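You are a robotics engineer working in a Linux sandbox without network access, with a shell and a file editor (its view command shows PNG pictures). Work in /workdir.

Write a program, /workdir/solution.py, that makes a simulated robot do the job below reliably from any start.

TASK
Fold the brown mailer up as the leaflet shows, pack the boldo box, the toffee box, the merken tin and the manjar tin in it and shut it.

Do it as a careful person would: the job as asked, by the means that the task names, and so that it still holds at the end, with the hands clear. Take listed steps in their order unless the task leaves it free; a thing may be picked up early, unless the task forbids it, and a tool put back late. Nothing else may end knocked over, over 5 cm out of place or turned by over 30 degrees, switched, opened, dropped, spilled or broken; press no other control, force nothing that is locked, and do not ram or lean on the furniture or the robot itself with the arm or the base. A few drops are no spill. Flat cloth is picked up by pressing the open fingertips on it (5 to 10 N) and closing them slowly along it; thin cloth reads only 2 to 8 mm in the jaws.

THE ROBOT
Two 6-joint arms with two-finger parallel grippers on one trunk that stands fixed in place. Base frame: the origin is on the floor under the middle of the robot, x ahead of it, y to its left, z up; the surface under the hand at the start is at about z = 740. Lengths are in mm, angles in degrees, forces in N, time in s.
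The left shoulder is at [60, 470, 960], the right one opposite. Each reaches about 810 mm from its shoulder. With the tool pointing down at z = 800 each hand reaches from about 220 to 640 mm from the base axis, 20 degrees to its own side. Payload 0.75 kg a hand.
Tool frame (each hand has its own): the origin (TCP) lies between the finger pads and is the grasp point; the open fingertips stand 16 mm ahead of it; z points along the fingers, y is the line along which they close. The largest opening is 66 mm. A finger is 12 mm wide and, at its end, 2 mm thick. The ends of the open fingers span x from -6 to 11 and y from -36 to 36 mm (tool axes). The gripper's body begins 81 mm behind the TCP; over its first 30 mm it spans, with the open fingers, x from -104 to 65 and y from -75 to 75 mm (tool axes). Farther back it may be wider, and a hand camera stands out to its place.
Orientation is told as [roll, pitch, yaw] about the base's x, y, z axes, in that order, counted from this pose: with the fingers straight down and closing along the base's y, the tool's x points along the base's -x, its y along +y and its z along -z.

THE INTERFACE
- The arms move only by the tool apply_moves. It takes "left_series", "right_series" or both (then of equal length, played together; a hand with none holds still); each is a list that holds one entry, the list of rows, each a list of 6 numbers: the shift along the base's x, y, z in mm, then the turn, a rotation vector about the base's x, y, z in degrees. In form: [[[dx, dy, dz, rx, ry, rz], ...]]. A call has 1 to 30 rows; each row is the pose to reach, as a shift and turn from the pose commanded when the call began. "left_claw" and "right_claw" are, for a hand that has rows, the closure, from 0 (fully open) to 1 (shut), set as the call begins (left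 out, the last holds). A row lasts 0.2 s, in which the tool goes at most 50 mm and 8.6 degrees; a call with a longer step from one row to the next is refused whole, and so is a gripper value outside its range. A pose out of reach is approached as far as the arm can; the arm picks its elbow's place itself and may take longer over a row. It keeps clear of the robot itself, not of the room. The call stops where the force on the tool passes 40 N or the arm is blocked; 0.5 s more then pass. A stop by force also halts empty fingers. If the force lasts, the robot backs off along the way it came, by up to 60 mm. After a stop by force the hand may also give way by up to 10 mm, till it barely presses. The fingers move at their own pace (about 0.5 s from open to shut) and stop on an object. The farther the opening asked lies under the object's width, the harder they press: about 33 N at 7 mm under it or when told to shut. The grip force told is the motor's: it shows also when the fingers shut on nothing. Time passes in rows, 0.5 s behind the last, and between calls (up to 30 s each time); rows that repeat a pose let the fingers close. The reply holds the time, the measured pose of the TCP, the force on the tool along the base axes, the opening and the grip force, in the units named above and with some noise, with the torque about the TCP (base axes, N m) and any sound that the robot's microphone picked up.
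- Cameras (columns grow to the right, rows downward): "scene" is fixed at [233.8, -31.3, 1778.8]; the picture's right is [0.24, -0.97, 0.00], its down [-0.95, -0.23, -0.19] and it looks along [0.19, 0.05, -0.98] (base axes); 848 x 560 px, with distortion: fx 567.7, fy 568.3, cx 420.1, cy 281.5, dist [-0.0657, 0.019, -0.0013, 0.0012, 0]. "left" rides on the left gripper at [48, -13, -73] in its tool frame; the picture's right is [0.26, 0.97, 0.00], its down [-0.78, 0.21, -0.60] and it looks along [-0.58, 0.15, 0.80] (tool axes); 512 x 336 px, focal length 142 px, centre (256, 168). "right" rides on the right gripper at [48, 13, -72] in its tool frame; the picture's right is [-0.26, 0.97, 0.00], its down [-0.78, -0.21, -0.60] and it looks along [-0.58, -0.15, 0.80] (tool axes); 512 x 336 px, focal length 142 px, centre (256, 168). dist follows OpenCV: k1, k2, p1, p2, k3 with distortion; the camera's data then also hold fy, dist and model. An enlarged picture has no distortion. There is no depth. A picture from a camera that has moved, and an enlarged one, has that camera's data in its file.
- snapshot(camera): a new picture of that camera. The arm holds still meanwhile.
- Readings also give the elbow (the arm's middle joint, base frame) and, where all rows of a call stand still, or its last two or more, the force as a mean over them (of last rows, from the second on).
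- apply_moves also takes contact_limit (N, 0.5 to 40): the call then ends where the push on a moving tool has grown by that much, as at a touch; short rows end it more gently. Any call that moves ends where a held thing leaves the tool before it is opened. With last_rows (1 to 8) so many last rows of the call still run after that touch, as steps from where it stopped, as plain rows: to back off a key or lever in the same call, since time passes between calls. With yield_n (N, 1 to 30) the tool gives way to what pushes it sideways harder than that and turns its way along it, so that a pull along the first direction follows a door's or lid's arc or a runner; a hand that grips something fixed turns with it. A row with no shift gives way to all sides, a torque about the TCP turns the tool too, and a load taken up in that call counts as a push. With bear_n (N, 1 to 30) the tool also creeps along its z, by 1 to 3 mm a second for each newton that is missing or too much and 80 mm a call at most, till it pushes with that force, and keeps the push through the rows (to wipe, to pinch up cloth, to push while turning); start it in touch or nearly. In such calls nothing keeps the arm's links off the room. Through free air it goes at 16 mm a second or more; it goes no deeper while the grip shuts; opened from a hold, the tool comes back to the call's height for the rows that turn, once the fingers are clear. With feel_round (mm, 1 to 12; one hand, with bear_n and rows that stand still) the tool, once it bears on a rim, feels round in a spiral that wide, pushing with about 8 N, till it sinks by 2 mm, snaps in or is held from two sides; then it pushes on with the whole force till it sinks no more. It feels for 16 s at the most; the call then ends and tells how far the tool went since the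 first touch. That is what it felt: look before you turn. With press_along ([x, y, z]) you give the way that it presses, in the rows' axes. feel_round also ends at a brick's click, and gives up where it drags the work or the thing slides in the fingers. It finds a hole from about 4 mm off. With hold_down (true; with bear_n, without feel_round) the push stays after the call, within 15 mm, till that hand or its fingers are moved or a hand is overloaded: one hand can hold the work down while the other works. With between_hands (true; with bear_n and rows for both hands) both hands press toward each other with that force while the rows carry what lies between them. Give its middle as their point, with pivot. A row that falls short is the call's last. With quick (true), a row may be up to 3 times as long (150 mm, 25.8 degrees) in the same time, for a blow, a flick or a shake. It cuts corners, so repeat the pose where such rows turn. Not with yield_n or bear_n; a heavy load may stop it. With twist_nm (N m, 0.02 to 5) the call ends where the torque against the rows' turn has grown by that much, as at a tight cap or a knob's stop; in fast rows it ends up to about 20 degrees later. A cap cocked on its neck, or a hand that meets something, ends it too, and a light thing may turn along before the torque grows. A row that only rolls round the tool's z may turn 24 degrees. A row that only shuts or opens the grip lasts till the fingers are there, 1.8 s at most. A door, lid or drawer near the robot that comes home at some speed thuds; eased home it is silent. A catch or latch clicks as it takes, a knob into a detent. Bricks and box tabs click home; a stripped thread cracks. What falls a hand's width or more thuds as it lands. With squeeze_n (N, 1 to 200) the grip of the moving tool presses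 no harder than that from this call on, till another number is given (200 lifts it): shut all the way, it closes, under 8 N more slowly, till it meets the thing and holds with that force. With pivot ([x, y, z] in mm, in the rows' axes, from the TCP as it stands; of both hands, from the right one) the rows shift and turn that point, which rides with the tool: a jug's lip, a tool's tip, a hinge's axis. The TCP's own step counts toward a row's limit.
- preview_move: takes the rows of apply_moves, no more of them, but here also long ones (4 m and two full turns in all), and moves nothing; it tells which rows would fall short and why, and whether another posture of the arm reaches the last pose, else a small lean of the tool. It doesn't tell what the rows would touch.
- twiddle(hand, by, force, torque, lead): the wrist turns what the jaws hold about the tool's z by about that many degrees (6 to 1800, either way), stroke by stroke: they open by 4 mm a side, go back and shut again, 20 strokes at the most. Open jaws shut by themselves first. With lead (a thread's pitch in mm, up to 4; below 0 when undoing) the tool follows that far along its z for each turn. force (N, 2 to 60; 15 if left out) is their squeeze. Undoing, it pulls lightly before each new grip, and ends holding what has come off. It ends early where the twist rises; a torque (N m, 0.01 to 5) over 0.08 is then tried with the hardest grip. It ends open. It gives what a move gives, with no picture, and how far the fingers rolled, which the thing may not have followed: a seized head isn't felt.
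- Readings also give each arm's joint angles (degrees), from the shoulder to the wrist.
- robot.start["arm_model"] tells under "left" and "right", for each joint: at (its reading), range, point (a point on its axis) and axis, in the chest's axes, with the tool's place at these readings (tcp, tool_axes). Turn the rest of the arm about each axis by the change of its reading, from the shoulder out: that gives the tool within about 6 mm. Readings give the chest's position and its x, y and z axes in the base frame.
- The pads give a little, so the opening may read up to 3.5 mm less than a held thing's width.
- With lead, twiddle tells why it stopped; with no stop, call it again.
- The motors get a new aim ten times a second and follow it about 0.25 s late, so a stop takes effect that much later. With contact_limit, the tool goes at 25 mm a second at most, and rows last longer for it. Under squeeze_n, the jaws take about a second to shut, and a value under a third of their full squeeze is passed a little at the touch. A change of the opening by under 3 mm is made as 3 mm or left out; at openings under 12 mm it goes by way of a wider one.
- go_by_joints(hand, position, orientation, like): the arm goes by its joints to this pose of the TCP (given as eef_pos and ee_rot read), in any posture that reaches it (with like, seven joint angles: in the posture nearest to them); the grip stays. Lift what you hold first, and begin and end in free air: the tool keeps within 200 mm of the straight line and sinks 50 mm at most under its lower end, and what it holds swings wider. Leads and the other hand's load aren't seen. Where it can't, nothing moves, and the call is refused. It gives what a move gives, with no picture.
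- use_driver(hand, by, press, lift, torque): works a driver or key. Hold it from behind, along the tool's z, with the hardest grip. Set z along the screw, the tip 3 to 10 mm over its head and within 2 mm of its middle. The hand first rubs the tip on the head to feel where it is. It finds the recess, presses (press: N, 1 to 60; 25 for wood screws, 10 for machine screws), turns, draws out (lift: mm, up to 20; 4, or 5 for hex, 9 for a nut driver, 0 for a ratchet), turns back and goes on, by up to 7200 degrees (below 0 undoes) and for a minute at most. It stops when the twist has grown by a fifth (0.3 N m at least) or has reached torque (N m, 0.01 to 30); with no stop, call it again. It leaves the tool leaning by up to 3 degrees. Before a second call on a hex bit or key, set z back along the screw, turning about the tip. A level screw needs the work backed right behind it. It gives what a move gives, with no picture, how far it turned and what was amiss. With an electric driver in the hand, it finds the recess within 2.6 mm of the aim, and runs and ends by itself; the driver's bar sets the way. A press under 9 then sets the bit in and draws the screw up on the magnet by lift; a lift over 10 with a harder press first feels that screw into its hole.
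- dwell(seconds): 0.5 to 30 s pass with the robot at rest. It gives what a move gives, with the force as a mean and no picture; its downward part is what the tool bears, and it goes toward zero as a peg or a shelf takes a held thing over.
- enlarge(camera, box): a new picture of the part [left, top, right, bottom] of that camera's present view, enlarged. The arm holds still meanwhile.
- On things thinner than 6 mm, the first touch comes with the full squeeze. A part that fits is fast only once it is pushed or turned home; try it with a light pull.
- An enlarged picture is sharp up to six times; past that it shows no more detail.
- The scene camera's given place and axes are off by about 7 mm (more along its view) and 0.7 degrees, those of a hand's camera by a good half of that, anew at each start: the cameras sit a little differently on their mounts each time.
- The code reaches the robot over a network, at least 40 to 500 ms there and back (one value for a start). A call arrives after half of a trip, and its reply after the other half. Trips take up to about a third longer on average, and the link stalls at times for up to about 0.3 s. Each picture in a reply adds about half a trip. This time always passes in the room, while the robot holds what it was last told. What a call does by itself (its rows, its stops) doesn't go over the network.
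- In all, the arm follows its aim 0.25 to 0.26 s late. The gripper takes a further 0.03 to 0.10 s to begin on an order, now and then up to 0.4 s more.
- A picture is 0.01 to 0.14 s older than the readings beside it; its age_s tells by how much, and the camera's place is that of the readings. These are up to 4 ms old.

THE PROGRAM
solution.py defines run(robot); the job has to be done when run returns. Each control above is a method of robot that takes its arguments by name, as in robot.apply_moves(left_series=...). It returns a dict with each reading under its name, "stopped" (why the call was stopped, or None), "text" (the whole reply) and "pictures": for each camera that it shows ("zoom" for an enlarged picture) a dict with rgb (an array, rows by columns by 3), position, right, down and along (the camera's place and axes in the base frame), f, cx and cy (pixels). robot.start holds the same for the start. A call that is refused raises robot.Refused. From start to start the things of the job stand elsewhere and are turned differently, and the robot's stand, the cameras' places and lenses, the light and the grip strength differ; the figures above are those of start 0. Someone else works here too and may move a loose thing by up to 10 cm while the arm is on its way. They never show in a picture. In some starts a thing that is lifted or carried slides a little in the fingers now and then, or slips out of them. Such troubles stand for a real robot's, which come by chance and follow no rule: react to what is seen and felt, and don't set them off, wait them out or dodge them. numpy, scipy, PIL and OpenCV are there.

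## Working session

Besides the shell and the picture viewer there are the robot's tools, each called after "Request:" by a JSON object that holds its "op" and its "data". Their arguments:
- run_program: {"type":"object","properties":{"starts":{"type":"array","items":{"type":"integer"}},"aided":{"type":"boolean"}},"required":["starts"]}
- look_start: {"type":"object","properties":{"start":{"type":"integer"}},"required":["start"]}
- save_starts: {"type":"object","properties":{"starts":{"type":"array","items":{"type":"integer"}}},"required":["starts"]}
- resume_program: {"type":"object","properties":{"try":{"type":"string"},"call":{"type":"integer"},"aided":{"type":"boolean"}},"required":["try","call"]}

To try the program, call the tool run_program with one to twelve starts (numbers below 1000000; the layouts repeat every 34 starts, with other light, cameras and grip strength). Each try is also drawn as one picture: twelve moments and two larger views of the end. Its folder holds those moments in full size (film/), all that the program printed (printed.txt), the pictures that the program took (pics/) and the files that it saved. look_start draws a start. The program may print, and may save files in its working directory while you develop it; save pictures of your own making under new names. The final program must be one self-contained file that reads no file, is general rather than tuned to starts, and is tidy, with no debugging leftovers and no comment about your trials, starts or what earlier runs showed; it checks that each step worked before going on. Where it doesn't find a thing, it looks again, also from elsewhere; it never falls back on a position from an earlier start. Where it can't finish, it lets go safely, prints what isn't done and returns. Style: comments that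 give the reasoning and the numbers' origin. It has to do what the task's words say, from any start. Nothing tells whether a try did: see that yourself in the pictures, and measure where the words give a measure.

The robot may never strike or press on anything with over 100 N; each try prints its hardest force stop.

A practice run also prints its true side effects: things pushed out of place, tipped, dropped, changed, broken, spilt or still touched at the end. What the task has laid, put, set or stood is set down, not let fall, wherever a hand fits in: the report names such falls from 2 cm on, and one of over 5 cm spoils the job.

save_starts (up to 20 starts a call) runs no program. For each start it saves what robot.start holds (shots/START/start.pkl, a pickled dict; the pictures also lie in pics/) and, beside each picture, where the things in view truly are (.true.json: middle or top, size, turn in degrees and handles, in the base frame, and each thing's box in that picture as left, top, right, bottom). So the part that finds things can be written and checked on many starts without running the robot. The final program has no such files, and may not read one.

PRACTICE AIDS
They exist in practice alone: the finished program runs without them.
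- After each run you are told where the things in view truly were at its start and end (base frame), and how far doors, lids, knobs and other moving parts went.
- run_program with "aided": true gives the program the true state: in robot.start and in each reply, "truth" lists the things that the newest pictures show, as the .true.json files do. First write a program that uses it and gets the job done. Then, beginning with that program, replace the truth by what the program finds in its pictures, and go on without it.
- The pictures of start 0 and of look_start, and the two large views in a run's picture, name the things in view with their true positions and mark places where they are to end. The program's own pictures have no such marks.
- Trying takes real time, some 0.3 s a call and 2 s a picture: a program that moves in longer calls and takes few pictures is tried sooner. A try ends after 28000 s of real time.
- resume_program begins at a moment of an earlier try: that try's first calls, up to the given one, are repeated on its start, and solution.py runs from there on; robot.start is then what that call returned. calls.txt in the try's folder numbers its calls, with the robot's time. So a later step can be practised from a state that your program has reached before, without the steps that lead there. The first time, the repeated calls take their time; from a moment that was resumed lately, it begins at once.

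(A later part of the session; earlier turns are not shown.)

```bash
cd /workdir; sed -n 1,400p src/p5_job.py
```

```text
# ---------------------------------------------------------------- the job

# Where the floor's middle has to lie (x, y, turn, tolerance) for the arms to reach the work without
# meeting the robot's base: for the back wall, the front wall, the ears and side walls, the goods, and the lid.
FOR_BACK, FOR_FRONT, FOR_SIDES = (308, 30, -2, 13), (385, 15, -9, 13), (390, 0, 0, 9)
FOR_GOODS, FOR_LID = (408, 0, 0, 9), (410, 1, 1, 13)
# The goods wait within these bounds of x and of y to their side; the hands never come low there.
WAITING = (450, 570), (365, 485)
# The fingers need 18 mm beside a side wall, which leaves the goods little room. So each is lowered where
# there is room all round (u, v) and then slid on (u, v), the boldo box pushing the toffee box to the end.
# They end clear of the wings (|v| > 86) and of the tuck (u < -51). The last number is how far the hand
# leans toward the robot to clear the lid.
PACKING = {'toffee box': ((0, 38), (0, 38), 10), 'boldo box': ((0, -20), (0, 8), 10),
           'manjar tin': ((10, -46), (27, -46), 25), 'merken tin': ((-27, -45), (-19, -45), 0)}
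WALL = {1: 'back', -1: 'front'}
SET_TIME = 29       # a crease keeps 0.6 of its widest fold when held this long, and 0.5 if let go at once


def finger(point, R, width, toward):
    """The tip that puts the end of one finger, the one on the side toward, at the point."""
    return point - R[:, 1] * np.sign(R[:, 1] @ toward) * width / 2


def ray(out, angle):
    """The direction that rises by the angle from the level direction out."""
    return np.cos(np.radians(angle)) * out + np.sin(np.radians(angle)) * Z


def corner(R, direction):
    """How far the shut fingertips' corner (14 by 4 mm) stands out from their middle in that direction."""
    return 7 * abs(direction @ R[:, 0]) + 2 * abs(direction @ R[:, 1])


def side_tool(m, s, tilt, lead):
    """Jaws that close across the side wall, camera to the back; the hand leans out by tilt and to the front by lead."""
    return rot(m.along(1, 0), -s * tilt) @ rot(m.along(0, 1), -lead) @ tool(m.yaw, 0, 180)


def ramp(x, points, values):
    return float(np.interp(x, points, values))


class Job:
    """In the methods, s is the side (1 left, -1 right) and e the end (1 back, -1 front)."""

    def __init__(self, robot):
        self.rig = Rig(robot)
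        self.eyes = Eyes(self.rig)
        self.mailer = None
        self.goods = {}
        self.holding = False            # whether the working hand has a good
        self.earlier_clicks = 0         # those heard before the last side wall was raised
        self.lid_home = False           # whether the lid was felt to go all the way down
        self.working = 'left'

    def go(self, hand, way, speed=100, jaws=None, **options):
        self.working = hand
        self.rig.move({hand: way}, speed, jaws, **options)

    # ------------------------------------------------------------ looking

    def look(self, folds=None, busy=None):
        """Measure the mailer, with the hands that aren't busy parked and pointing at it. folds are
        the changes that are expected."""
        hands = [hand for hand in HANDS if hand != busy]
        for hand in hands:
            arm = self.rig.arm[hand]
            wrist = arm.true(arm.parked)[0] - DOWN @ arm.wrist
            x, y, z = self.mailer.at(15, 0, 50) - wrist
            R = tool(np.degrees(np.arctan2(y, x)), np.degrees(np.arctan2(np.hypot(x, y), -z)), -90 * SIDE[hand])
            self.rig.park(hand)
            self.rig.swing(hand, arm.posture(wrist + R @ arm.wrist, R, False))
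        self.mailer = self.eyes.measure([*hands, 'scene'], self.mailer, folds or {})

    def locate_blank(self):
        """Find the blank with the scene camera, with the arms out to the sides or else raised."""
        for x, y, z in ((250, 560, 1000), (400, 640, 900), (300, 330, 1150)):
            for hand, s in SIDE.items():
                self.rig.swing(hand, self.rig.arm[hand].posture(vec(x, s * y, z), DOWN, False))
            view = self.eyes.view('scene')
            self.mailer = find_blank(view)
            if self.mailer:
                self.eyes.scene, self.eyes.card['scene'] = view.pose, view.card
                return view
        raise Failed('the flat mailer is not to be seen')

    def calibrate(self, thorough):
        """Calibrate the arms on the blank, in postures like those of the work."""
        # Heading, tilt and spin of the left hand, its wrist's way, the point (u, v) it aims at, and from how far.
        rough = [(-90, 0, -90, 0, 110, 110, 190), (-60, 25, -90, 0, 60, 60, 180), (-100, 35, 0, 0, 90, 100, 170),
                 (-20, 15, 0, 0, 150, 130, 150), (-90, 15, 90, 0, 100, 140, 140)]
        fine = [(-88, 45, -90, 0, 50, -20, 280), (-90, 15, 180, 0, 40, 130, 140), (-90, 0, 90, 0, 70, 100, 130),
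                (-115, 48, 90, 0, 130, 90, 150), (-70, 50, 90, 0, 60, 70, 150), (-105, 60, 0, 0, 170, 30, 220),
                (-90, 22, 0, 0, 110, 20, 200), (-90, 5, -90, 0, 170, 190, 150),
                (-90, 10, 90, 1, 70, 170, 120), (-95, 50, 90, 1, 70, 90, 160), (-120, 35, 180, 1, 60, 110, 150)]
        m = self.mailer
        for hand, s in SIDE.items():
            poses = []
            for heading, tilt, spin, flipped, u, v, far in fine if thorough else rough:
                R = tool(s * heading, tilt, s * spin)
                poses.append((m.at(u, s * v) - far * R[:, 2], R, bool(flipped)))
            self.eyes.calibrate(hand, m, poses)
        # Reach and the base's place go by the arms' readings, so the frame is shifted to agree with those.
        middle = {arm: arm.posture(vec(350, 100 * SIDE[hand], 780), DOWN, False) for hand, arm in self.rig.arm.items()}
        shift = np.mean([arm.true(q)[0] - arm.chain(q)[0] for arm, q in middle.items()], 0)[:2]
        for arm in self.rig.arm.values():
            arm.correct(arm.fix - np.r_[np.zeros(17), shift, np.zeros(4)])
        self.mailer = Mailer(m.origin - (*shift, 0), m.yaw)
        self.eyes.scene = (self.eyes.scene[0] - (*shift, 0), self.eyes.scene[1])
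        self.eyes.place_scene(self.mailer)

    def until(self, what, done, step, folds, place=None, first=None, tries=4):
        """Do a step, with the mailer at its place, till it is seen to be done. folds are the changes
        expected of it; None if it has nothing to do with the mailer. first sees to what each try needs."""
        slack = 1
        for _ in range(tries):
            if done():
                return
            if first:
                first()
            if place:
                self.bring(place, slack)
            try:
                step()
            except Failed as trouble:
                print(f'{what}: {trouble}; looking again')
                slack = 0.6         # at the ends of the tolerance the arms are near the ends of their reach
                self.let_go()
            if folds is not None:
                self.look(folds)
        if not done():
            raise Failed(f'{what} did not work in {tries} tries')

    def fold(self, name, least, step, folds, place):
        self.until(f'folding the {name}', lambda: self.mailer.folds[name] > least, step, folds, place)

    def let_go(self):
        """Set down what is carried, take the push off both hands, open them a little and draw them
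        back, the working one first."""
        for hand in sorted(HANDS, key=lambda hand: hand != self.working):
            arm = self.rig.arm[hand]
            while self.holding and arm.width > 15 and arm.aim[0][2] > max(TABLE + 8, arm.tip[2] - 6):
                self.go(hand, [(arm.aim[0] - 8 * Z, None)], 40)
            self.holding = False
            if np.abs(arm.aim_q - arm.parked)[:3].max() > 8 and arm.tip[2] < TABLE + 250 and abs(arm.tip[1]) < 520:
                self.go(hand, [(arm.tip, arm.R)], hold=2)
                self.go(hand, [(None, None)], jaws=arm.width + 16, hold=3)
                self.go(hand, [(arm.tip - 40 * arm.R[:, 2] + 50 * Z, None)], 80)
                self.rig.park(hand)

    # ------------------------------------------------------------ the goods

    def search(self, name):
        """Look for a good with the scene camera, then with the hands' cameras from above."""
        found = self.eyes.good('scene', name)
        first = 1 if 'box' in name else -1
        for s, x, y in [(s, x, y) for s in (first, -first) for x, y in ((450, 300), (560, 330), (330, 300), (450, 130), (420, 450))]:
            if found:
                break
            R = tool(0, ramp(x, (400, 560), (0, 25)))
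            self.rig.approach(HAND[s], [(vec(x, s * y, TABLE) - 250 * R[:, 2], R)], OPEN)
            found = self.eyes.good(HAND[s], name)
            self.rig.park(HAND[s])
        if not found:
            raise Failed(f'the {name} is not to be seen')
        self.goods[name] = found

    def grasp(self, good, hand, leads, yaw):
        """A pose in reach that takes the good by its width, and the hand's heading. Of those that lean
        least, the one is taken that needs the least turn to the heading yaw (the left hand's; the right
        one's is its mirror image)."""
        arm, yaw = self.rig.arm[hand], SIDE[hand] * yaw
        depth = 20 if good.name == 'boldo box' else 14      # its fingers have to push the lower toffee box
        tip = good.centre + (good.height / 2 - depth) * Z
        headings = yaw + np.arange(-180, 180, 20) if good.round else good.yaw + vec(0, 180)
        for roll, lead in [(roll, lead) for roll in (0, 10, -10, 18, -18) for lead in leads]:
            for heading in sorted(headings, key=lambda a: abs((a - yaw + 180) % 360 - 180)):
                R = side_tool(Mailer(tip, heading), 1, roll, lead)
                if all(arm.posture(tip + back, R, False) is not None for back in (12 * R[:, 2], 90 * Z)):
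                    return tip, R, heading
        raise Failed(f'the {good.name} lies out of reach')

    def pick(self, name, leads, yaw):
        """Take a good, after a last look from above it. Returns the hand and its heading."""
        for _ in range(6):
            good = self.goods[name]
            hand = HAND[1 if good.centre[1] > 0 else -1]
            arm = self.rig.arm[hand]
            tip, R, _ = self.grasp(good, hand, leads, yaw)
            self.rig.approach(hand, [(tip + 90 * Z, R), (tip + 70 * Z, R)], OPEN)
            seen = self.eyes.good(hand, name)
            if not seen:
                self.rig.park(hand)
                self.search(name)
                continue
            self.goods[name] = seen
            tip, Q, heading = self.grasp(seen, hand, leads, yaw)
            if np.linalg.norm(seen.centre - good.centre) > 25 or np.linalg.norm(rvec(Q @ R.T)) > 30:
                continue
            self.go(hand, [(tip + 32 * Z, Q)], 120, free=True)
            self.go(hand, [(tip, Q)], 80)
            if np.linalg.norm(arm.tip - tip) < 7:
                self.go(hand, [(tip, Q)], jaws=0, hold=5)
                self.holding = abs(arm.width - seen.width + 1.5) < 4
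                if self.holding:
                    return hand, heading
            self.go(hand, [(arm.tip, None)], jaws=OPEN, hold=3)
            self.go(hand, [(tip + 70 * Z, None)])
        raise Failed(f'the {name} could not be taken')

    def carry(self, hand, way, speed=150, **options):
        width = self.rig.arm[hand].width
        self.go(hand, way, speed, carrying=True, **options)
        if self.rig.arm[hand].width < width - 6:
            raise Failed('it has slipped out')

    def set_down(self, hand, tip, R):
        """Lower the good till it stands, open just enough to free it, and rise."""
        arm = self.rig.arm[hand]
        self.carry(hand, [(tip, R), (tip, R, -3 * Z)], 60)
        self.holding = False
        self.go(hand, [(arm.tip, None)], jaws=arm.width + 8, hold=4)
        self.go(hand, [(arm.tip + 75 * Z, R)], 120)

    def put_aside(self, name):
        """Set a good on the nearest waiting place that leaves room for the fingers (100 mm to the next
        good). It is carried just over the others' tops."""
        hand, _ = self.pick(name, (0, 12, -12, 24, -24, 34, -34), 180)
        s, good, (tip, R) = SIDE[hand], self.goods[name], self.rig.arm[hand].aim
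        others = [other.centre[:2] for other in self.goods.values() if other is not good]
        spots = [vec(x, s * y, tip[2]) for x in np.linspace(*WAITING[0], 5) for y in np.linspace(*WAITING[1], 5)]
        goal = max((p for p in spots if self.rig.arm[hand].posture(p + 75 * Z, R, False) is not None), default=spots[0],
                   key=lambda p: min(100, *np.linalg.norm(others - p[:2], axis=1)) - 0.01 * np.linalg.norm(p[:2] - (470, s * 380)))
        self.carry(hand, [(tip + 38 * Z, R), (goal + 38 * Z, R)])
        self.set_down(hand, goal, R)
        self.goods[name] = Good(name, (*goal[:2], good.centre[2]), good.yaw, good.order)
        self.rig.park(hand)

    def waits(self, name):
        x, y, _ = self.goods[name].centre
        return all(low - 5 < value < high + 5 for value, (low, high) in zip((x, abs(y)), WAITING))

    def make_room(self):
        for name in GOODS:
            if name not in self.goods:
                self.search(name)
        for name in GOODS:
            self.until(f'putting the {name} aside', lambda: self.waits(name), lambda: self.put_aside(name), None, tries=5)

    def pack(self, name):
        """The wrist can roll only one way round to the box, so the turn is made in two halves."""
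        (u, v), final, lead = PACKING[name]
        m = self.mailer
        hand, heading = self.pick(name, (lead,), 30 if self.goods[name].round else 90)
        arm, s = self.rig.arm[hand], SIDE[hand]
        tip, R = arm.aim
        half = rot(Z, (m.yaw - s * ((s * heading + 60) % 360 - 60)) / 2)
        z, Q = CARD + tip[2] - TABLE, half @ half @ R
        beside = m.at(-15, s * 185, z + 35)
        way = [(tip + 38 * Z, R), ((tip + 38 * Z + beside) / 2, half @ R), (beside, Q), (beside + 33 * Z, Q), (m.at(u, v, z + 68), Q)]
        self.carry(hand, way)
        # If it lands on something, the places round about are tried, and then others along the box.
        for du, dv in [(0, 0), (0, -7), (0, 7), (-6, 0), (6, 0)] + [(0, other - v) for other in (-46, -15, 15, 46)]:
            self.carry(hand, [(m.at(u + du, v + dv, z + 38), Q)], free=True)
            self.rig.settle(hand, 1.2)
            self.carry(hand, [(m.at(u + du, v + dv, z), Q), (None, None, -2 * Z)], 50, hold=1)
            felt = arm.tip[2] - TABLE - z
            if felt < 11:
                # It is slid 4 mm above where it was felt to stand; on the floor it would drag the box along.
                goal, lift = m.at(*(final if abs(dv) < 8 else (u, v + dv)), z), (felt + 4) * Z
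                self.carry(hand, [(m.at(u + du, v + dv, z) + lift, Q), (goal + lift, Q)], 40)
                self.set_down(hand, goal, Q)
                return self.go(hand, [(beside + 60 * Z, Q)], 150)
            self.carry(hand, [(m.at(u + du, v + dv, z + 38), Q)])
        self.carry(hand, way[::-1])
        raise Failed('there is no room for it')

    # ------------------------------------------------------------ holding and moving the mailer

    def pin(self, s, u, v, force, tilt=20):
        """Press the floor onto the table with the shut fingertips."""
        m, hand = self.mailer, HAND[s]
        R = tool(m.yaw - 90 * s, tilt, 180)
        self.rig.approach(hand, [(m.at(u, s * (v + 30), 110), R), (m.at(u, s * v, 15), R)], 0)
        self.go(hand, [(m.at(u, s * v, CARD + corner(R, Z)), R), (None, None, -force * Z)], 60)

    def unpin(self, s):
        tip, R = self.rig.arm[HAND[s]].aim
        self.go(HAND[s], [(tip, R), (tip - 120 * R[:, 2], R)], 120)

    def hold_wall(self, s):
        """Take a finished side wall and press the box onto the table by it."""
        m, hand = self.mailer, HAND[s]
        tip, R = m.at(-20, s * 100, 35), side_tool(m, s, 0, 0)
        self.rig.approach(hand, [(tip + 90 * Z, R), (tip + 40 * Z, R)], 30)
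        self.go(hand, [(tip, R)], 80, free=True)
        self.go(hand, [(tip, R)], jaws=0, hold=4)
        self.go(hand, [(tip, R, -14 * Z)])

    def release(self, hand, jaws, way):
        """Take the push off, open, and leave along shifts from where the hand is."""
        arm = self.rig.arm[hand]
        self.go(hand, [(None, None)])
        self.go(hand, [(arm.tip, None)], jaws=jaws, hold=3)
        self.go(hand, [(arm.tip + shift, None) for shift in way])

    def drag(self, goal):
        """Slide the flat card under both hands' fingertips. They press where the hands, 150 mm wide,
        stay clear of the robot's base, which ends at x = 170."""
        m, spots = self.mailer, {}
        for hand, s in SIDE.items():
            spots[hand] = next(((u, s * v) for u, v in ((0, 178), (30, 178), (85, 128)) if min(m.at(u, s * v)[0], goal.at(u, s * v)[0]) > 282), (165, s * 80))

        def way(hand, share, z, force=0):
            k = Mailer(m.origin + share * (goal.origin - m.origin), m.yaw + share * (goal.yaw - m.yaw))
            ahead = goal.at(*spots[hand]) - m.at(*spots[hand])
            pull = 0.35 * ahead / max(15, np.linalg.norm(ahead)) * (share > 0)     # the card's friction on the table
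            return k.at(*spots[hand], z), tool(-95 * SIDE[hand], 13, 180), force * (pull - Z)

        for hand, s in SIDE.items():
            tip, R, _ = way(hand, 0, 15)
            self.rig.approach(hand, [(tip + m.along(0, 40 * s, 120), R), (tip + 50 * Z, R), (tip, R)], 0)
        self.rig.move({h: [way(h, 0, CARD + 2), way(h, 0, CARD + 2, 14)] for h in HANDS}, 50)
        felt = {h: arm.tip[2] - TABLE for h, arm in self.rig.arm.items()}      # the first calibration leaves some mm
        self.rig.move({h: [way(h, share, felt[h], 14) for share in (0, 0.1, 0.3, 0.5, 0.75, 1)] for h in HANDS}, 50)
        for _ in range(3):
            miss = {h: (way(h, 1, 0)[0] - arm.tip) * (1, 1, 0) for h, arm in self.rig.arm.items()}
            if max(np.linalg.norm(d) for d in miss.values()) < 3:
                break
            self.rig.move({h: [(arm.aim[0] + 0.8 * miss[h], None, arm.push)] for h, arm in self.rig.arm.items()}, 30)
        self.rig.move({h: [(arm.tip, None), (arm.tip + goal.along(0, 30 * SIDE[h], 90), None)] for h, arm in self.rig.arm.items()}, 80)

    def shift(self, goal):
        """Slide the box by its front wall, taken above the goods and so near its notch that the hand clears the wings."""
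        m, hand = self.mailer, 'right'
        arm = self.rig.arm[hand]

        def pose(k, back=0):
            R = rot(k.along(0, 1), m.folds['front'] - 90) @ rot(k.along(1, 0), 8) @ tool(k.yaw, 0, -90)
            return k.on('front', -FRONT - 36, -30) - back * R[:, 2], R

        self.rig.approach(hand, [pose(m, 90), pose(m, 40)], 24)
        self.go(hand, [pose(m)], 80)
        if np.linalg.norm(arm.tip - arm.aim[0]) > 10:
            raise Failed('the jaws do not get over the front wall')
        self.go(hand, [pose(m)], jaws=0, hold=4, free=True)
        self.go(hand, [pose(goal)], 40, free=True)
        self.rig.settle(hand)
        self.release(hand, 24, [-90 * pose(goal)[1][:, 2]])

    def bring(self, place, slack=1):
        """Bring the mailer to within slack times a place's tolerance; a degree counts as 3 mm. If it
        resists, twice the tolerance will do. A lid that leans over the box leaves the hand no room."""
        def miss():
            return np.abs(vec(1, 1, 3) * (vec(*self.mailer.origin[:2], self.mailer.yaw) - place[:3])).max() / place[3]

        def slide():
            goal = Mailer((*place[:2], TABLE), place[2], self.mailer.folds)
            (self.shift if goal.folds['front'] > 55 else self.drag)(goal)
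            self.mailer = goal

        try:
            self.until('moving the mailer', lambda: miss() < slack or self.mailer.folds['lid'] > 18, slide, {})
        except Failed:
            if miss() > 2:
                raise

    # ------------------------------------------------------------ front and back wall

    def lift_edge(self, s, crease, length, top):
        """Crease a flat flap: one finger's pad pushes on its edge toward the crease and follows its arc to
        the angle top. The pad leans to get under the edge, and then stands up, or the edge would slide up it."""
        m, hand, out = self.mailer, HAND[s], self.mailer.along(0, s)
        arm = self.rig.arm[hand]

        def pad(angle, force=0, off=0):
            R = tool(m.yaw - 90 * s, ramp(angle, (10, 45), (8, -2)), -90 * s)
            point = crease + (length + off) * ray(out, angle) - CARD / 2 * ray(out, angle + 90)
            return finger(point, R, OPEN, out), R, -force * ray(out, angle)

        edge, R, _ = pad(0)
        self.rig.approach(hand, [(edge + 90 * Z, R), (edge + 40 * Z, R)], OPEN)
        for gap in (4.5, 8, 6):
            beside = edge + gap * out
            self.go(hand, [(beside + 10 * Z, R)], free=True)
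            self.go(hand, [(beside, R), (beside, R, -5 * Z), (edge, R, -6 * Z - 5 * out)], 40, hold=2)
            # The pad sticks on the table; it slides on to the edge only while the push on the table fades.
            self.go(hand, [(edge, R, -down * Z - 8 * out) for down in (6, 5, 4, 3, 2, 1)], 40, hold=1)
            self.go(hand, [pad(angle, 8) for angle in (0, 1, 2, 3.5, 5, 10, 15)], 40, hold=2)
            if out @ (arm.aim[0] - arm.tip) < 8:        # else the finger has slid over the card
                break
            self.go(hand, [(arm.tip + 10 * Z, R)])
        else:
            raise Failed('the finger slides off the edge')
        # No more push than the pad's friction (0.8) needs: of two creases, it would buckle the nearer one.
        self.go(hand, [pad(angle, ramp(angle, (15, 30, 50), (8, 4.5, 3))) for angle in np.linspace(20, top, 10)], 40, hold=12)
        self.go(hand, [pad(0.75 * top, 2), pad(0.5 * top, 0, 3), pad(0.38 * top, 0, 13)], 50)
        self.go(hand, [(arm.aim[0] + 70 * Z, None)])
```

```bash
cd /workdir; sed -n 400,820p src/p5_job.py
```

```text
        self.go(hand, [(arm.aim[0] + 70 * Z, None)])

    def lift_ear(self, e):
        """Give the left ear of a flat wall a slope, so that the jaws can take it."""
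        self.pin(-1, 70 if e > 0 else -50, 60, 14)
        self.lift_edge(1, self.mailer.at(80 * e, EAR, CARD / 2), 51.2, 51)
        self.unpin(-1)

    def tilt_wall(self, e):
        """Take the sloping ear by its two edges and roll the wall up by it, as far as the table lets the
        hand lean. The other hand then pins the floor, which the lid's weight would tip up."""
        m, arm, out, ear = self.mailer, self.rig.arm['left'], self.mailer.along(e, 0), f'left {WALL[e]} ear'
        lean, spin, v, top = (-5, 90, 124, 58) if e > 0 else (25, -90, 120, 54)
        R, crease, start = rot(m.along(1, 0), -lean) @ tool(m.yaw, 0, spin), m.at(e * FRONT, v, CARD / 2), m.folds[WALL[e]]
        near, far = ((m.on(ear, e * u, v) - crease) @ out for u in (59.5, 111))

        def pose(roll, force=0, back=0):
            turn = rot(cross(out, Z), roll)
            return crease + turn @ ((near + far) / 2 * out + (CARD / 2 + 7 * abs(R[2, 0])) * Z - back * R[:, 2]), turn @ R, -force * Z

        self.rig.approach('left', [pose(0, 0, 90)], far - near + 14)
        self.go('left', [pose(0, 0, 10)], 80, free=True)
        self.go('left', [pose(0, 0, 1)], 40)
        self.go('left', [pose(0, 0, 1)], 40, far - near - 14, hold=5, squeeze_n=20)
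        if abs(arm.width - far + near) > 6:
            raise Failed('the jaws missed the ear')
        self.go('left', [pose(roll, 10) for roll in np.r_[0:10:2.5, np.linspace(10, top, 5)]], 60)
        self.pin(-1, *((15, 85) if e > 0 else (-25, 70)), 10)
        self.rig.wait(15)
        rest = 0.55 * (start + top) - start + 8
        self.go('left', [pose(roll, 10) for roll in np.linspace(top, rest, 5)], 60)
        self.go('left', [pose(rest, 4)], 60, arm.width + 7, hold=3)
        self.go('left', [pose(rest, 0, 12)], 60)
        self.go('left', [pose(rest, 0, 70), (pose(rest, 0, 70)[0] + 30 * Z, R)])

    def raise_wall(self, e):
        """With the wall tilted, one finger gets under the ear. The jaws take its faces and bend the
        wall to 140 degrees, so that it springs back to about upright."""
        self.tilt_wall(e)
        self.look({WALL[e]: 25}, 'right')
        m, arm = self.mailer, self.rig.arm['left']
        if m.folds[WALL[e]] < 15:
            raise Failed('the wall stayed flat')
        lean, v = (33, 131) if e > 0 else (37, 128)
        R = rot(m.along(1, 0), -lean) @ tool(m.yaw, 0, 90 * e)

        def pose(angle, force=0, back=0):
            turn = rot(m.along(0, -e), angle - 90)
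            return m.at(e * FRONT, v, CARD / 2) + turn @ (36 * Z - back * R[:, 2]), turn @ R, -force * Z

        self.rig.approach('left', [pose(70, 0, 110), pose(55, 0, 70)], OPEN, e > 0)
        self.go('left', [pose(51, 0, 35)], 60, free=True)
        self.go('left', [pose(49, 0, 10), pose(47)], 40)
        self.go('left', [pose(49)], 25, 30, hold=4)
        self.go('left', [pose(51)], 25, 0, hold=6)
        self.go('left', [pose(57, 6)], 40)
        self.unpin(-1)
        self.rig.park('right')
        self.go('left', [pose(angle, 6) for angle in np.linspace(57, 141, 13)], 60)
        self.rig.wait(SET_TIME)
        self.go('left', [pose(angle, 6) for angle in np.linspace(141, 84, 8)] + [pose(84)], 60)
        self.go('left', [pose(82)], 60, 36, hold=3)
        self.go('left', [pose(82, 0, 50), (pose(82, 0, 110)[0] + m.along(0, 30), None)])

    # ------------------------------------------------------------ ears and wings

    def sweep(self, hand, pose, start, top):
        """Push a flap in to the angle top with the shut fingertips; pose(angle, off, back, returning)
        is theirs, off from the card and drawn back by so many mm."""
        self.rig.approach(hand, [pose(start, 12, 100), pose(start, 12, 45)], 0)
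        self.go(hand, [pose(start, 11)], 60, free=True)
        self.go(hand, [pose(angle) for angle in np.linspace(start, top, 13)], 50)
        self.rig.wait(SET_TIME)
        self.go(hand, [pose(angle, 0, 0, True) for angle in np.linspace(top, 85, 6)] + [pose(75, 4, back, True) for back in (0, 100)], 120)

    def push_ear(self, s, e):
        """The push comes low on the ear, where it does not lay the wall over; the wall rights itself under it."""
        m, wall, ear = self.mailer, WALL[e], f'{HAND[s]} {WALL[e]} ear'
        start = m.folds[ear]

        def pose(angle, off=0, back=0, returning=False):
            k = m.but({ear: angle, wall: ramp(angle, (start, start + 25), (m.folds[wall], 88))})
            outside = -k.frame(ear)[0][:, 2]
            skew = ramp(angle, (0, 140), (15, -20)) if e > 0 else 0      # in front, the camera is near the robot's base
            R = tool(m.yaw - s * (90 + skew), 48, 90 * s)
            height = 13 if returning else ramp(angle, (80, 135), (24, 16))
            return k.on(ear, e * (FRONT + height), s * (EAR + 37), -CARD / 2) + outside * (corner(R, outside) + off) - back * R[:, 2], R

        self.sweep(HAND[s], pose, start, 145)

    def push_ears(self, s):
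        self.pin(-s, -12, 10, 14, 25)
        for e in WALL:
            if self.mailer.folds[f'{HAND[s]} {WALL[e]} ear'] < 68:
                self.push_ear(s, e)
        self.unpin(-s)

    def push_wing(self, s):
        """A wing that stays under 86 degrees catches on the side wall when the lid comes down."""
        m, wing = self.mailer, f'{HAND[s]} wing'

        def pose(angle, off=0, back=0, returning=False):
            k = m.but({wing: angle})
            outside = -k.frame(wing)[0][:, 2]
            R = tool(m.yaw - s * (90 + ramp(angle, (0, 140), (22, -15))), 62)
            return k.on(wing, 178, s * (WING + 37), -CARD / 2) + outside * (corner(R, outside) + off) - back * R[:, 2], R

        self.hold_tuck(-s)
        self.sweep(HAND[s], pose, m.folds[wing], 154)
        back, out = -self.rig.arm[HAND[-s]].R[:, 2], m.along(0, -s)
        self.release(HAND[-s], 36, [15 * back + 50 * out, 20 * back + 130 * out])

    # ------------------------------------------------------------ side walls

    def lift_inner(self, s):
        """Give the flat inner wall a slope, so that the fingers get under it."""
        self.pin(-s, -22, 38, 14, 22)
        self.lift_edge(s, self.mailer.at(-20, s * TOP, CARD / 2), INNER_END - TOP, 65)
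        self.unpin(-s)

    def crease_top(self, s):
        """Bend the inner wall over to 150 degrees while the outer wall lies flat. Once the wall is up,
        no finger could start these creases."""
        m, hand, out = self.mailer, HAND[s], self.mailer.along(0, s)
        crease, length = m.at(-15, s * TOP, CARD / 2), INNER_END - TOP

        def pose(angle, back=0):
            under = max(angle, 69)
            tip = crease + length * ray(out, angle) - ramp(angle, (70, 150), (21, 10)) * ray(out, under) - 3 * ray(out, under + 90)
            return tip + back * out, side_tool(m, s, ramp(angle, (70, 150), (44, 25)), 0)

        self.pin(-s, -22, 38, 14, 22)
        tip, R = pose(24, 45)
        self.rig.approach(hand, [(tip + 95 * Z, R), (tip + 25 * Z, R)], 0, True)
        self.go(hand, [pose(24, 20)], 80, free=True)
        self.go(hand, [pose(angle) for angle in np.linspace(24, 150, 19)], 50)
        self.rig.wait(10)
        self.go(hand, [pose(angle) for angle in np.linspace(150, 75, 7)] + [pose(75, 25), (pose(75, 45)[0] + 50 * Z, None)], 80)
        self.unpin(-s)

    def crease_outer(self, s):
        """Take the standing inner wall by its faces and lift the outer wall by it, to leave that sloping.
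        At a lean of 27 degrees the hand comes near the other one."""
        m, hand, out = self.mailer, HAND[s], self.mailer.along(0, s)
        outer, top, inner = (f'{hand} {name}' for name in ('outer', 'top', 'inner'))
        start, bent = m.folds[outer], m.folds[top] + m.folds[inner]

        def pose(angle, force=0, back=0):
            tilt = max(-27, 90 - angle - bent)
            k, R = m.but({outer: angle, top: 90 - tilt - angle, inner: 0}), side_tool(m, s, tilt, 0)
            return k.on(inner, -15, s * (TOP + 32)) - back * R[:, 2], R, force * ray(out, angle + 90)

        self.pin(-s, -22, 38, 14, 22)
        self.rig.approach(hand, [pose(start, 0, 100), pose(start, 0, 45)], 40)
        self.go(hand, [pose(start)], 80, free=True)
        self.go(hand, [pose(start)], jaws=0, hold=4)
        self.go(hand, [pose(angle, 5) for angle in np.linspace(start, 52, 9)], 40)
        self.rig.wait(20)
        self.go(hand, [pose(angle) for angle in np.linspace(52, 31, 4)], 40)
        self.release(hand, 30, [-50 * pose(31)[1][:, 2], 90 * Z])
        self.unpin(-s)

    def stands(self, s):
        """A side wall stays upright only on its tabs."""
        return self.mailer.folds[f'{HAND[s]} outer'] > 82

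    def clicked(self):
        """Whether both tabs of the side wall in hand have been heard."""
        return self.rig.clicks - self.earlier_clicks > 1

    def right_walls(self, s):
        """Press on both ears of one side: that holds the box and draws the front and back walls upright."""
        m, hand = self.mailer, HAND[s]
        R = tool(m.yaw - 90 * s, 46)

        def pose(share, up=0, force=0):
            k = m.but({wall: m.folds[wall] + share * (95 - m.folds[wall]) for wall in WALL.values()})
            a, b = (k.on(f'{hand} {wall} ear', e * 107, s * (EAR + 34)) for e, wall in WALL.items())
            tip = (a + b) / 2 + up * Z + 6 * R[:, 2] + 9.3 * R[:, 0] * np.sign(R[2, 0])
            return (tip, R, -force * Z), np.linalg.norm(a - b) - 2

        self.rig.approach(hand, [pose(0, 70)[0], pose(0, 12)[0]], pose(0)[1])
        self.go(hand, [pose(0)[0], pose(0, 0, 14)[0]], 40)
        for share in (1 / 3, 2 / 3, 1):
            way, jaws = pose(share, 0, 14)
            self.go(hand, [way], 40, jaws, hold=3)

    def insist(self, hand, way, along, within, **options):
        """Follow a way, then push harder along one direction, 16 N at most, till the tip is at its end."""
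        arm = self.rig.arm[hand]
        self.go(hand, way, 40, **options)
        for _ in range(3):
            miss = along * (along @ (arm.aim[0] - arm.tip))
            if np.linalg.norm(miss) > within:
                push = arm.push + miss       # the arm gives by about 1 mm per N
                self.go(hand, [(None, None, push * min(1, 16 / np.linalg.norm(push)))], 40)

    def latch(self, s):
        """One finger stands the outer wall up, the other rolls the inner wall down over the ears; the
        jaws shut on both and push till the two tabs have clicked."""
        m, hand, out, outer = self.mailer, HAND[s], self.mailer.along(0, s), f'{HAND[s]} outer'
        arm, start = self.rig.arm[hand], m.folds[outer]

        def pad(point, tilt, width, push=0 * Z):
            R = side_tool(m, s, tilt, -16)
            return finger(point, R, width, out), R, push

        def arc(angle, depth=16, off=0):
            point = m.but({outer: angle}).on(outer, -35, s * (TOP - depth), -CARD / 2 - off)
            return pad(point, ramp(angle, (45, 88), (52, 35)), 44, -ramp(angle, (start, 85), (0, 3)) * out)

        def down(depth):
            return m.at(-35, s * (OUTER + CARD / 2 + ramp(depth, (20, 40), (1, 0))), CARD / 2 + TOP - OUTER - depth)

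        # Upright, the wrist comes near its stop.
        lean = next((tilt for tilt in (-1, 1, 3, 5) if arm.posture(*pad(down(46), tilt, 24)[:2], True) is not None), 7)
        (self.hold_wall if self.stands(-s) else self.right_walls)(-s)
        if self.stands(s):
            self.rig.approach(hand, [pad(down(-70), 12, 34), pad(down(-15), 8, 34)], 34, True)
        else:
            self.earlier_clicks = self.rig.clicks
            tip, R, _ = arc(start, 0, 8)
            self.rig.approach(hand, [(tip + 50 * out + 70 * Z, R), (tip + 42 * out + 8 * Z, R), (tip + 20 * out + 5 * Z, R)], 44, True)
            self.go(hand, [arc(start, 0, 6), arc(start, 17, 4)], 40)
            self.insist(hand, [arc(angle) for angle in np.linspace(start, 89, 8)], out, 1.5)
            self.insist(hand, [pad(down(20), lean + 9, 44, out * (out @ arm.push))], out, 0.8)
            self.go(hand, [pad(down(34), lean + 4, 40)], 40, 40, hold=2)
        self.insist(hand, [pad(down(46), lean, 34)], Z, 2, jaws=34, hold=2)
        self.go(hand, [pad(down(46), lean, 24)], 40, 24, hold=3)
        self.go(hand, [pad(down(46), lean, 9)], 40, 0, hold=16)
        for force in (12, 18, 24, 28, 32):
            if not self.clicked():
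                self.go(hand, [(None, None, -force * Z)], 40, hold=10)
        self.go(hand, [(None, None)], 40, hold=2)
        self.go(hand, [(arm.tip, arm.R)], 40, arm.width + 16, hold=3)
        self.go(hand, [(arm.tip + 60 * Z, side_tool(m, s, lean + 3, -16)), (arm.tip + m.along(-20, 20 * s, 100), side_tool(m, s, 15, -16))], 60)
        if self.stands(-s):
            self.release(HAND[-s], 30, [100 * Z])
        else:
            other = self.rig.arm[HAND[-s]]
            self.go(HAND[-s], [(other.tip, other.R), (other.tip - 25 * out + 12 * Z, None), (other.tip - 90 * out + 60 * Z, None)], 60)

    # ------------------------------------------------------------ the lid

    def on_tuck(self, s, folds, back=0):
        """The pose in which the hand of side s has the tuck by its faces, near the crease."""
        k = self.mailer.but(folds)
        R = rot(k.along(0, -1), k.folds['back'] + k.folds['lid'] + k.folds['tuck'] - 90) @ tool(k.yaw - 90 * s, 17)
        return k.on('tuck', TUCK + 14, s * 35) - back * R[:, 2], R

    def hold_tuck(self, s):
        hand, out, (tip, R) = HAND[s], self.mailer.along(0, s), self.on_tuck(s, {})
        self.rig.approach(hand, [(tip - 20 * R[:, 2] + 130 * out, R), (tip - 12 * R[:, 2] + 75 * out, R)], 36)
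        self.go(hand, [(tip, R)], 80, free=True)
        self.rig.settle(hand)
        self.go(hand, [(tip, R)], jaws=0, hold=4)
        self.go(hand, [(tip, R, -8 * Z)])

    def bend_tuck(self):
        """Crease the tuck, then bring the lid forward by it, so that it is left leaning over the box."""
        def pose(lid, tuck, force):
            return *self.on_tuck(1, {'lid': lid, 'tuck': tuck}), -force * Z

        m = self.mailer
        self.hold_tuck(1)
        self.go('left', [pose(m.folds['lid'], tuck, 8) for tuck in np.linspace(m.folds['tuck'], 105, 13)], 60)
        self.rig.wait(10)
        self.go('left', [pose(lid, 105 - lid * 54 / 42, 10) for lid in np.linspace(m.folds['lid'], 42, 10)], 50)
        self.rig.wait(10)
        self.go('left', [pose(lid, 51, 5) for lid in np.linspace(42, 25, 4)], 50)
        back = -55 * self.rig.arm['left'].R[:, 2]
        self.release('left', 36, [back, back + m.along(0, 130)])

    def lid_axes(self, pitch):
        return rot(self.mailer.along(0, -1), pitch) @ tool(self.mailer.yaw + 90, 22)

    def on_lid(self, lid, force, reach, pitch, up=0):
        """The way point at which the rear finger of the open right hand presses on the lid, reach mm from its hinge."""
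        R, point = self.lid_axes(pitch), self.mailer.but({'lid': lid}).on('lid', LID + reach, 8, -CARD / 2)
        return finger(point + (2.5 + up) * Z, R, OPEN, self.mailer.along(1, 0)), R, -force * Z

    def tuck_in(self):
        """The right hand straddles the lid's front crease: one finger bends the tuck in while the other
        brings the lid down. The left hand stops the box from behind."""
        m, backward = self.mailer, self.mailer.along(1, 0)
        lid0, tuck0 = m.folds['lid'], m.folds['tuck']

        def straddle(lid, tuck, pitch=None, off=0, reach=30):
            k = m.but({'lid': lid, 'tuck': tuck})
            outside, upside = (-k.frame(name)[0][:, 2] for name in ('tuck', 'lid'))
            point = k.on('tuck', TUCK + reach, 8, -CARD / 2) + off * outside
            if pitch is None:       # so that the rear finger lies on the lid
                pitch = lid - 90 + np.degrees(np.arcsin((k.on('lid', TUCK, 8, -CARD / 2 - 2.5) - point) @ upside / 52))
            R = self.lid_axes(pitch)
            # The creases resist with 5 N mm per degree till they yield, the tuck's at 230 N mm.
            on_tuck = min(5 * (tuck - tuck0), 230) / 30
            on_lid = max(0, min(5.5 * (lid - lid0), 2.7 * lid) - on_tuck * (30 + (TUCK - LID) * np.cos(np.radians(tuck)))) / 58
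            return finger(point + 7 * abs(outside @ R[:, 0]) * outside, R, 52, -backward), R, -on_tuck * outside - on_lid * upside

        def follow(way, stopped=True, jaws=None):
            """A millimetre at the fingers is a degree at the lid, so each miss is made up for, 14 mm at most."""
            for _ in range(3):
                ways = {'right': [(tip + bias, R, push) for tip, R, push in way]}
                if stopped:
                    ways['left'] = [(stop, Q, -max(0, push @ backward - 1.5) * backward) for _, _, push in way]
                self.rig.move(ways, 30, jaws)
                way, miss = way[-1:], way[-1][0] - self.rig.arm['right'].tip
                if np.linalg.norm(miss) < 2.5:
                    break
                bias[:] = (bias + 0.7 * miss) / max(1, np.linalg.norm(bias + 0.7 * miss) / 14)

        for lean in (20, 15, 10):       # the left hand leans back from the lid as far as its reach allows
            stop, Q = m.at(FRONT + 15.4 - 0.15 * lean, 12, 48), rot(m.along(0, 1), lean) @ tool(m.yaw - 90, 44, -90)
            if self.rig.arm['left'].posture(stop + 15 * backward, Q, False) is not None:
                break
        away, low, bias = stop + m.along(20, 120, 100), max(46, lid0 - 4), np.zeros(3)
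        tip, R, _ = straddle(lid0, tuck0, 0, 10)
        self.rig.approach('right', [(tip + m.along(-20, -70, 25), R), (tip, R)], 52)
        self.rig.settle('right')
        follow([straddle(lid0 + share * (low - lid0), tuck0 + 15 * share, 0) for share in np.linspace(0, 1, 5)], False)
        self.rig.approach('left', [(away, Q), (stop + 12 * backward, Q)], 0)
        self.rig.settle('left')
        self.go('left', [(stop, Q)], 30)
        follow([straddle(low, tuck0 + 22, -4), straddle(low, 90, -8)])
        # The tuck passes the front wall's top at a lid angle of 63 degrees; 3 mm too deep do no harm.
        for steps in (((low + 1, 100), (low + 4, 114)), ((57, 114),), ((62, 114),), ((69, 107),)):
            follow([straddle(lid, tuck, off=-3) for lid, tuck in steps])
        follow([straddle(75, 103, reach=22)])
        self.rig.move({'right': [self.on_lid(76, 4, 58, 5)], 'left': [(stop, Q)]}, 30, OPEN)
        self.go('left', [(stop + 8 * backward, None), (away, None)])
        self.rig.park('left')

    def shut(self):
        """Tuck the lid in, unless it is in already, and hold it down till its creases have set."""
        if self.mailer.folds['lid'] < 64:
            self.tuck_in()
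        else:
            self.rig.approach('right', [self.on_lid(76, 0, 58, 5, up) for up in (80, 30)], OPEN)
        self.go('right', [self.on_lid(82, 5, 62, 0), self.on_lid(90, 8, 66, -8), self.on_lid(90, 15, 66, -8)], 30)
        self.rig.wait(SET_TIME)
        tip, R, _ = self.on_lid(90, 0, 66, -8)
        self.lid_home = self.rig.arm['right'].tip[2] < tip[2] + 6       # a millimetre here is about a degree
        self.go('right', [(tip, R), (tip + 80 * Z, R), (tip + self.mailer.along(0, -120, 110), R)], 60)

    # ------------------------------------------------------------ all of it

    def prepare(self):
        view = self.locate_blank()
        for name in GOODS:
            found, miss = find_good(view, name, view.card)
            if miss < 3.5:
                self.goods[name] = found
        self.calibrate(False)
        self.make_room()
        self.look()
        self.bring(FOR_BACK)
        self.calibrate(True)
        self.look()

    def end_wall(self, e):
        place, wall, ear = FOR_BACK if e > 0 else FOR_FRONT, WALL[e], f'left {WALL[e]} ear'

        def slope():
            self.until(f'lifting the {ear}', lambda: self.mailer.folds[ear] > 12 or self.mailer.folds[wall] > 15,
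                       lambda: self.lift_ear(e), {ear: 22}, place)

        self.until(f'raising the {wall} wall', lambda: self.mailer.folds[wall] > 62, lambda: self.raise_wall(e), {wall: 77, ear: 20}, place, slope)

    def ears(self, s):
        names = [f'{HAND[s]} {wall} ear' for wall in WALL.values()]
        self.until(f'folding the {HAND[s]} ears', lambda: min(self.mailer.folds[name] for name in names) > 68,
                   lambda: self.push_ears(s), dict.fromkeys(names, 83) | dict.fromkeys(WALL.values(), 74), FOR_SIDES)

    def side_wall(self, s):
        outer, top, inner = (f'{HAND[s]} {name}' for name in ('outer', 'top', 'inner'))

        def bend(least, step, expected, first=None):
            self.until(f'folding the {inner} wall', lambda: self.mailer.folds[top] + self.mailer.folds[inner] > least,
                       lambda: step(s), {top: expected, inner: 3}, FOR_SIDES, first)

        bend(70, self.crease_top, 80, lambda: bend(13, self.lift_inner, 22))       # at 13 degrees the edge is 14 mm up
        self.fold(outer, 20, lambda: self.crease_outer(s), {outer: 30, top: 75}, FOR_SIDES)
        upright = {outer: 90, top: 81, inner: 98} | {f'{HAND[s]} {wall} ear': 89 for wall in WALL.values()} | dict.fromkeys(WALL.values(), 88)
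        self.until(f'latching the {HAND[s]} wall', lambda: self.stands(s) and self.clicked(), lambda: self.latch(s), upright, FOR_SIDES)

    def steps(self):
        yield 'making room', self.prepare
        for e, wall in WALL.items():
            yield f'the {wall} wall', lambda: self.end_wall(e)
        for s, hand in HAND.items():
            yield f'the {hand} ears', lambda: self.ears(s)
        for s, hand in HAND.items():
            yield f'the {hand} wall', lambda: self.side_wall(s)
        for name in PACKING:
            yield f'packing the {name}', lambda: self.until(f'packing the {name}', lambda: name in self.eyes.packed, lambda: self.pack(name), {}, FOR_GOODS)
        for s, hand in HAND.items():
            yield f'the {hand} wing', lambda: self.fold(f'{hand} wing', 84, lambda: self.push_wing(s), {f'{hand} wing': 91}, FOR_LID)
        yield 'the tuck', lambda: self.fold('tuck', 40, self.bend_tuck, {'tuck': 55, 'lid': 23}, FOR_LID)
        yield 'shutting the lid', lambda: self.until('shutting the lid', lambda: self.lid_home and self.mailer.folds['lid'] > 86,
                                                     self.shut, {'lid': 91, 'tuck': 88}, tries=3)


def run(robot):
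    job = Job(robot)
    for what, step in job.steps():
        try:
            step()
        except (Failed, robot.Refused) as trouble:
            print(f'Not done: {what}, and all after it ({trouble}).')
            try:
                job.let_go()
            except (Failed, robot.Refused):
                print('The hands could not be drawn back.')
            return
    print('The mailer is folded, packed and shut.')
```

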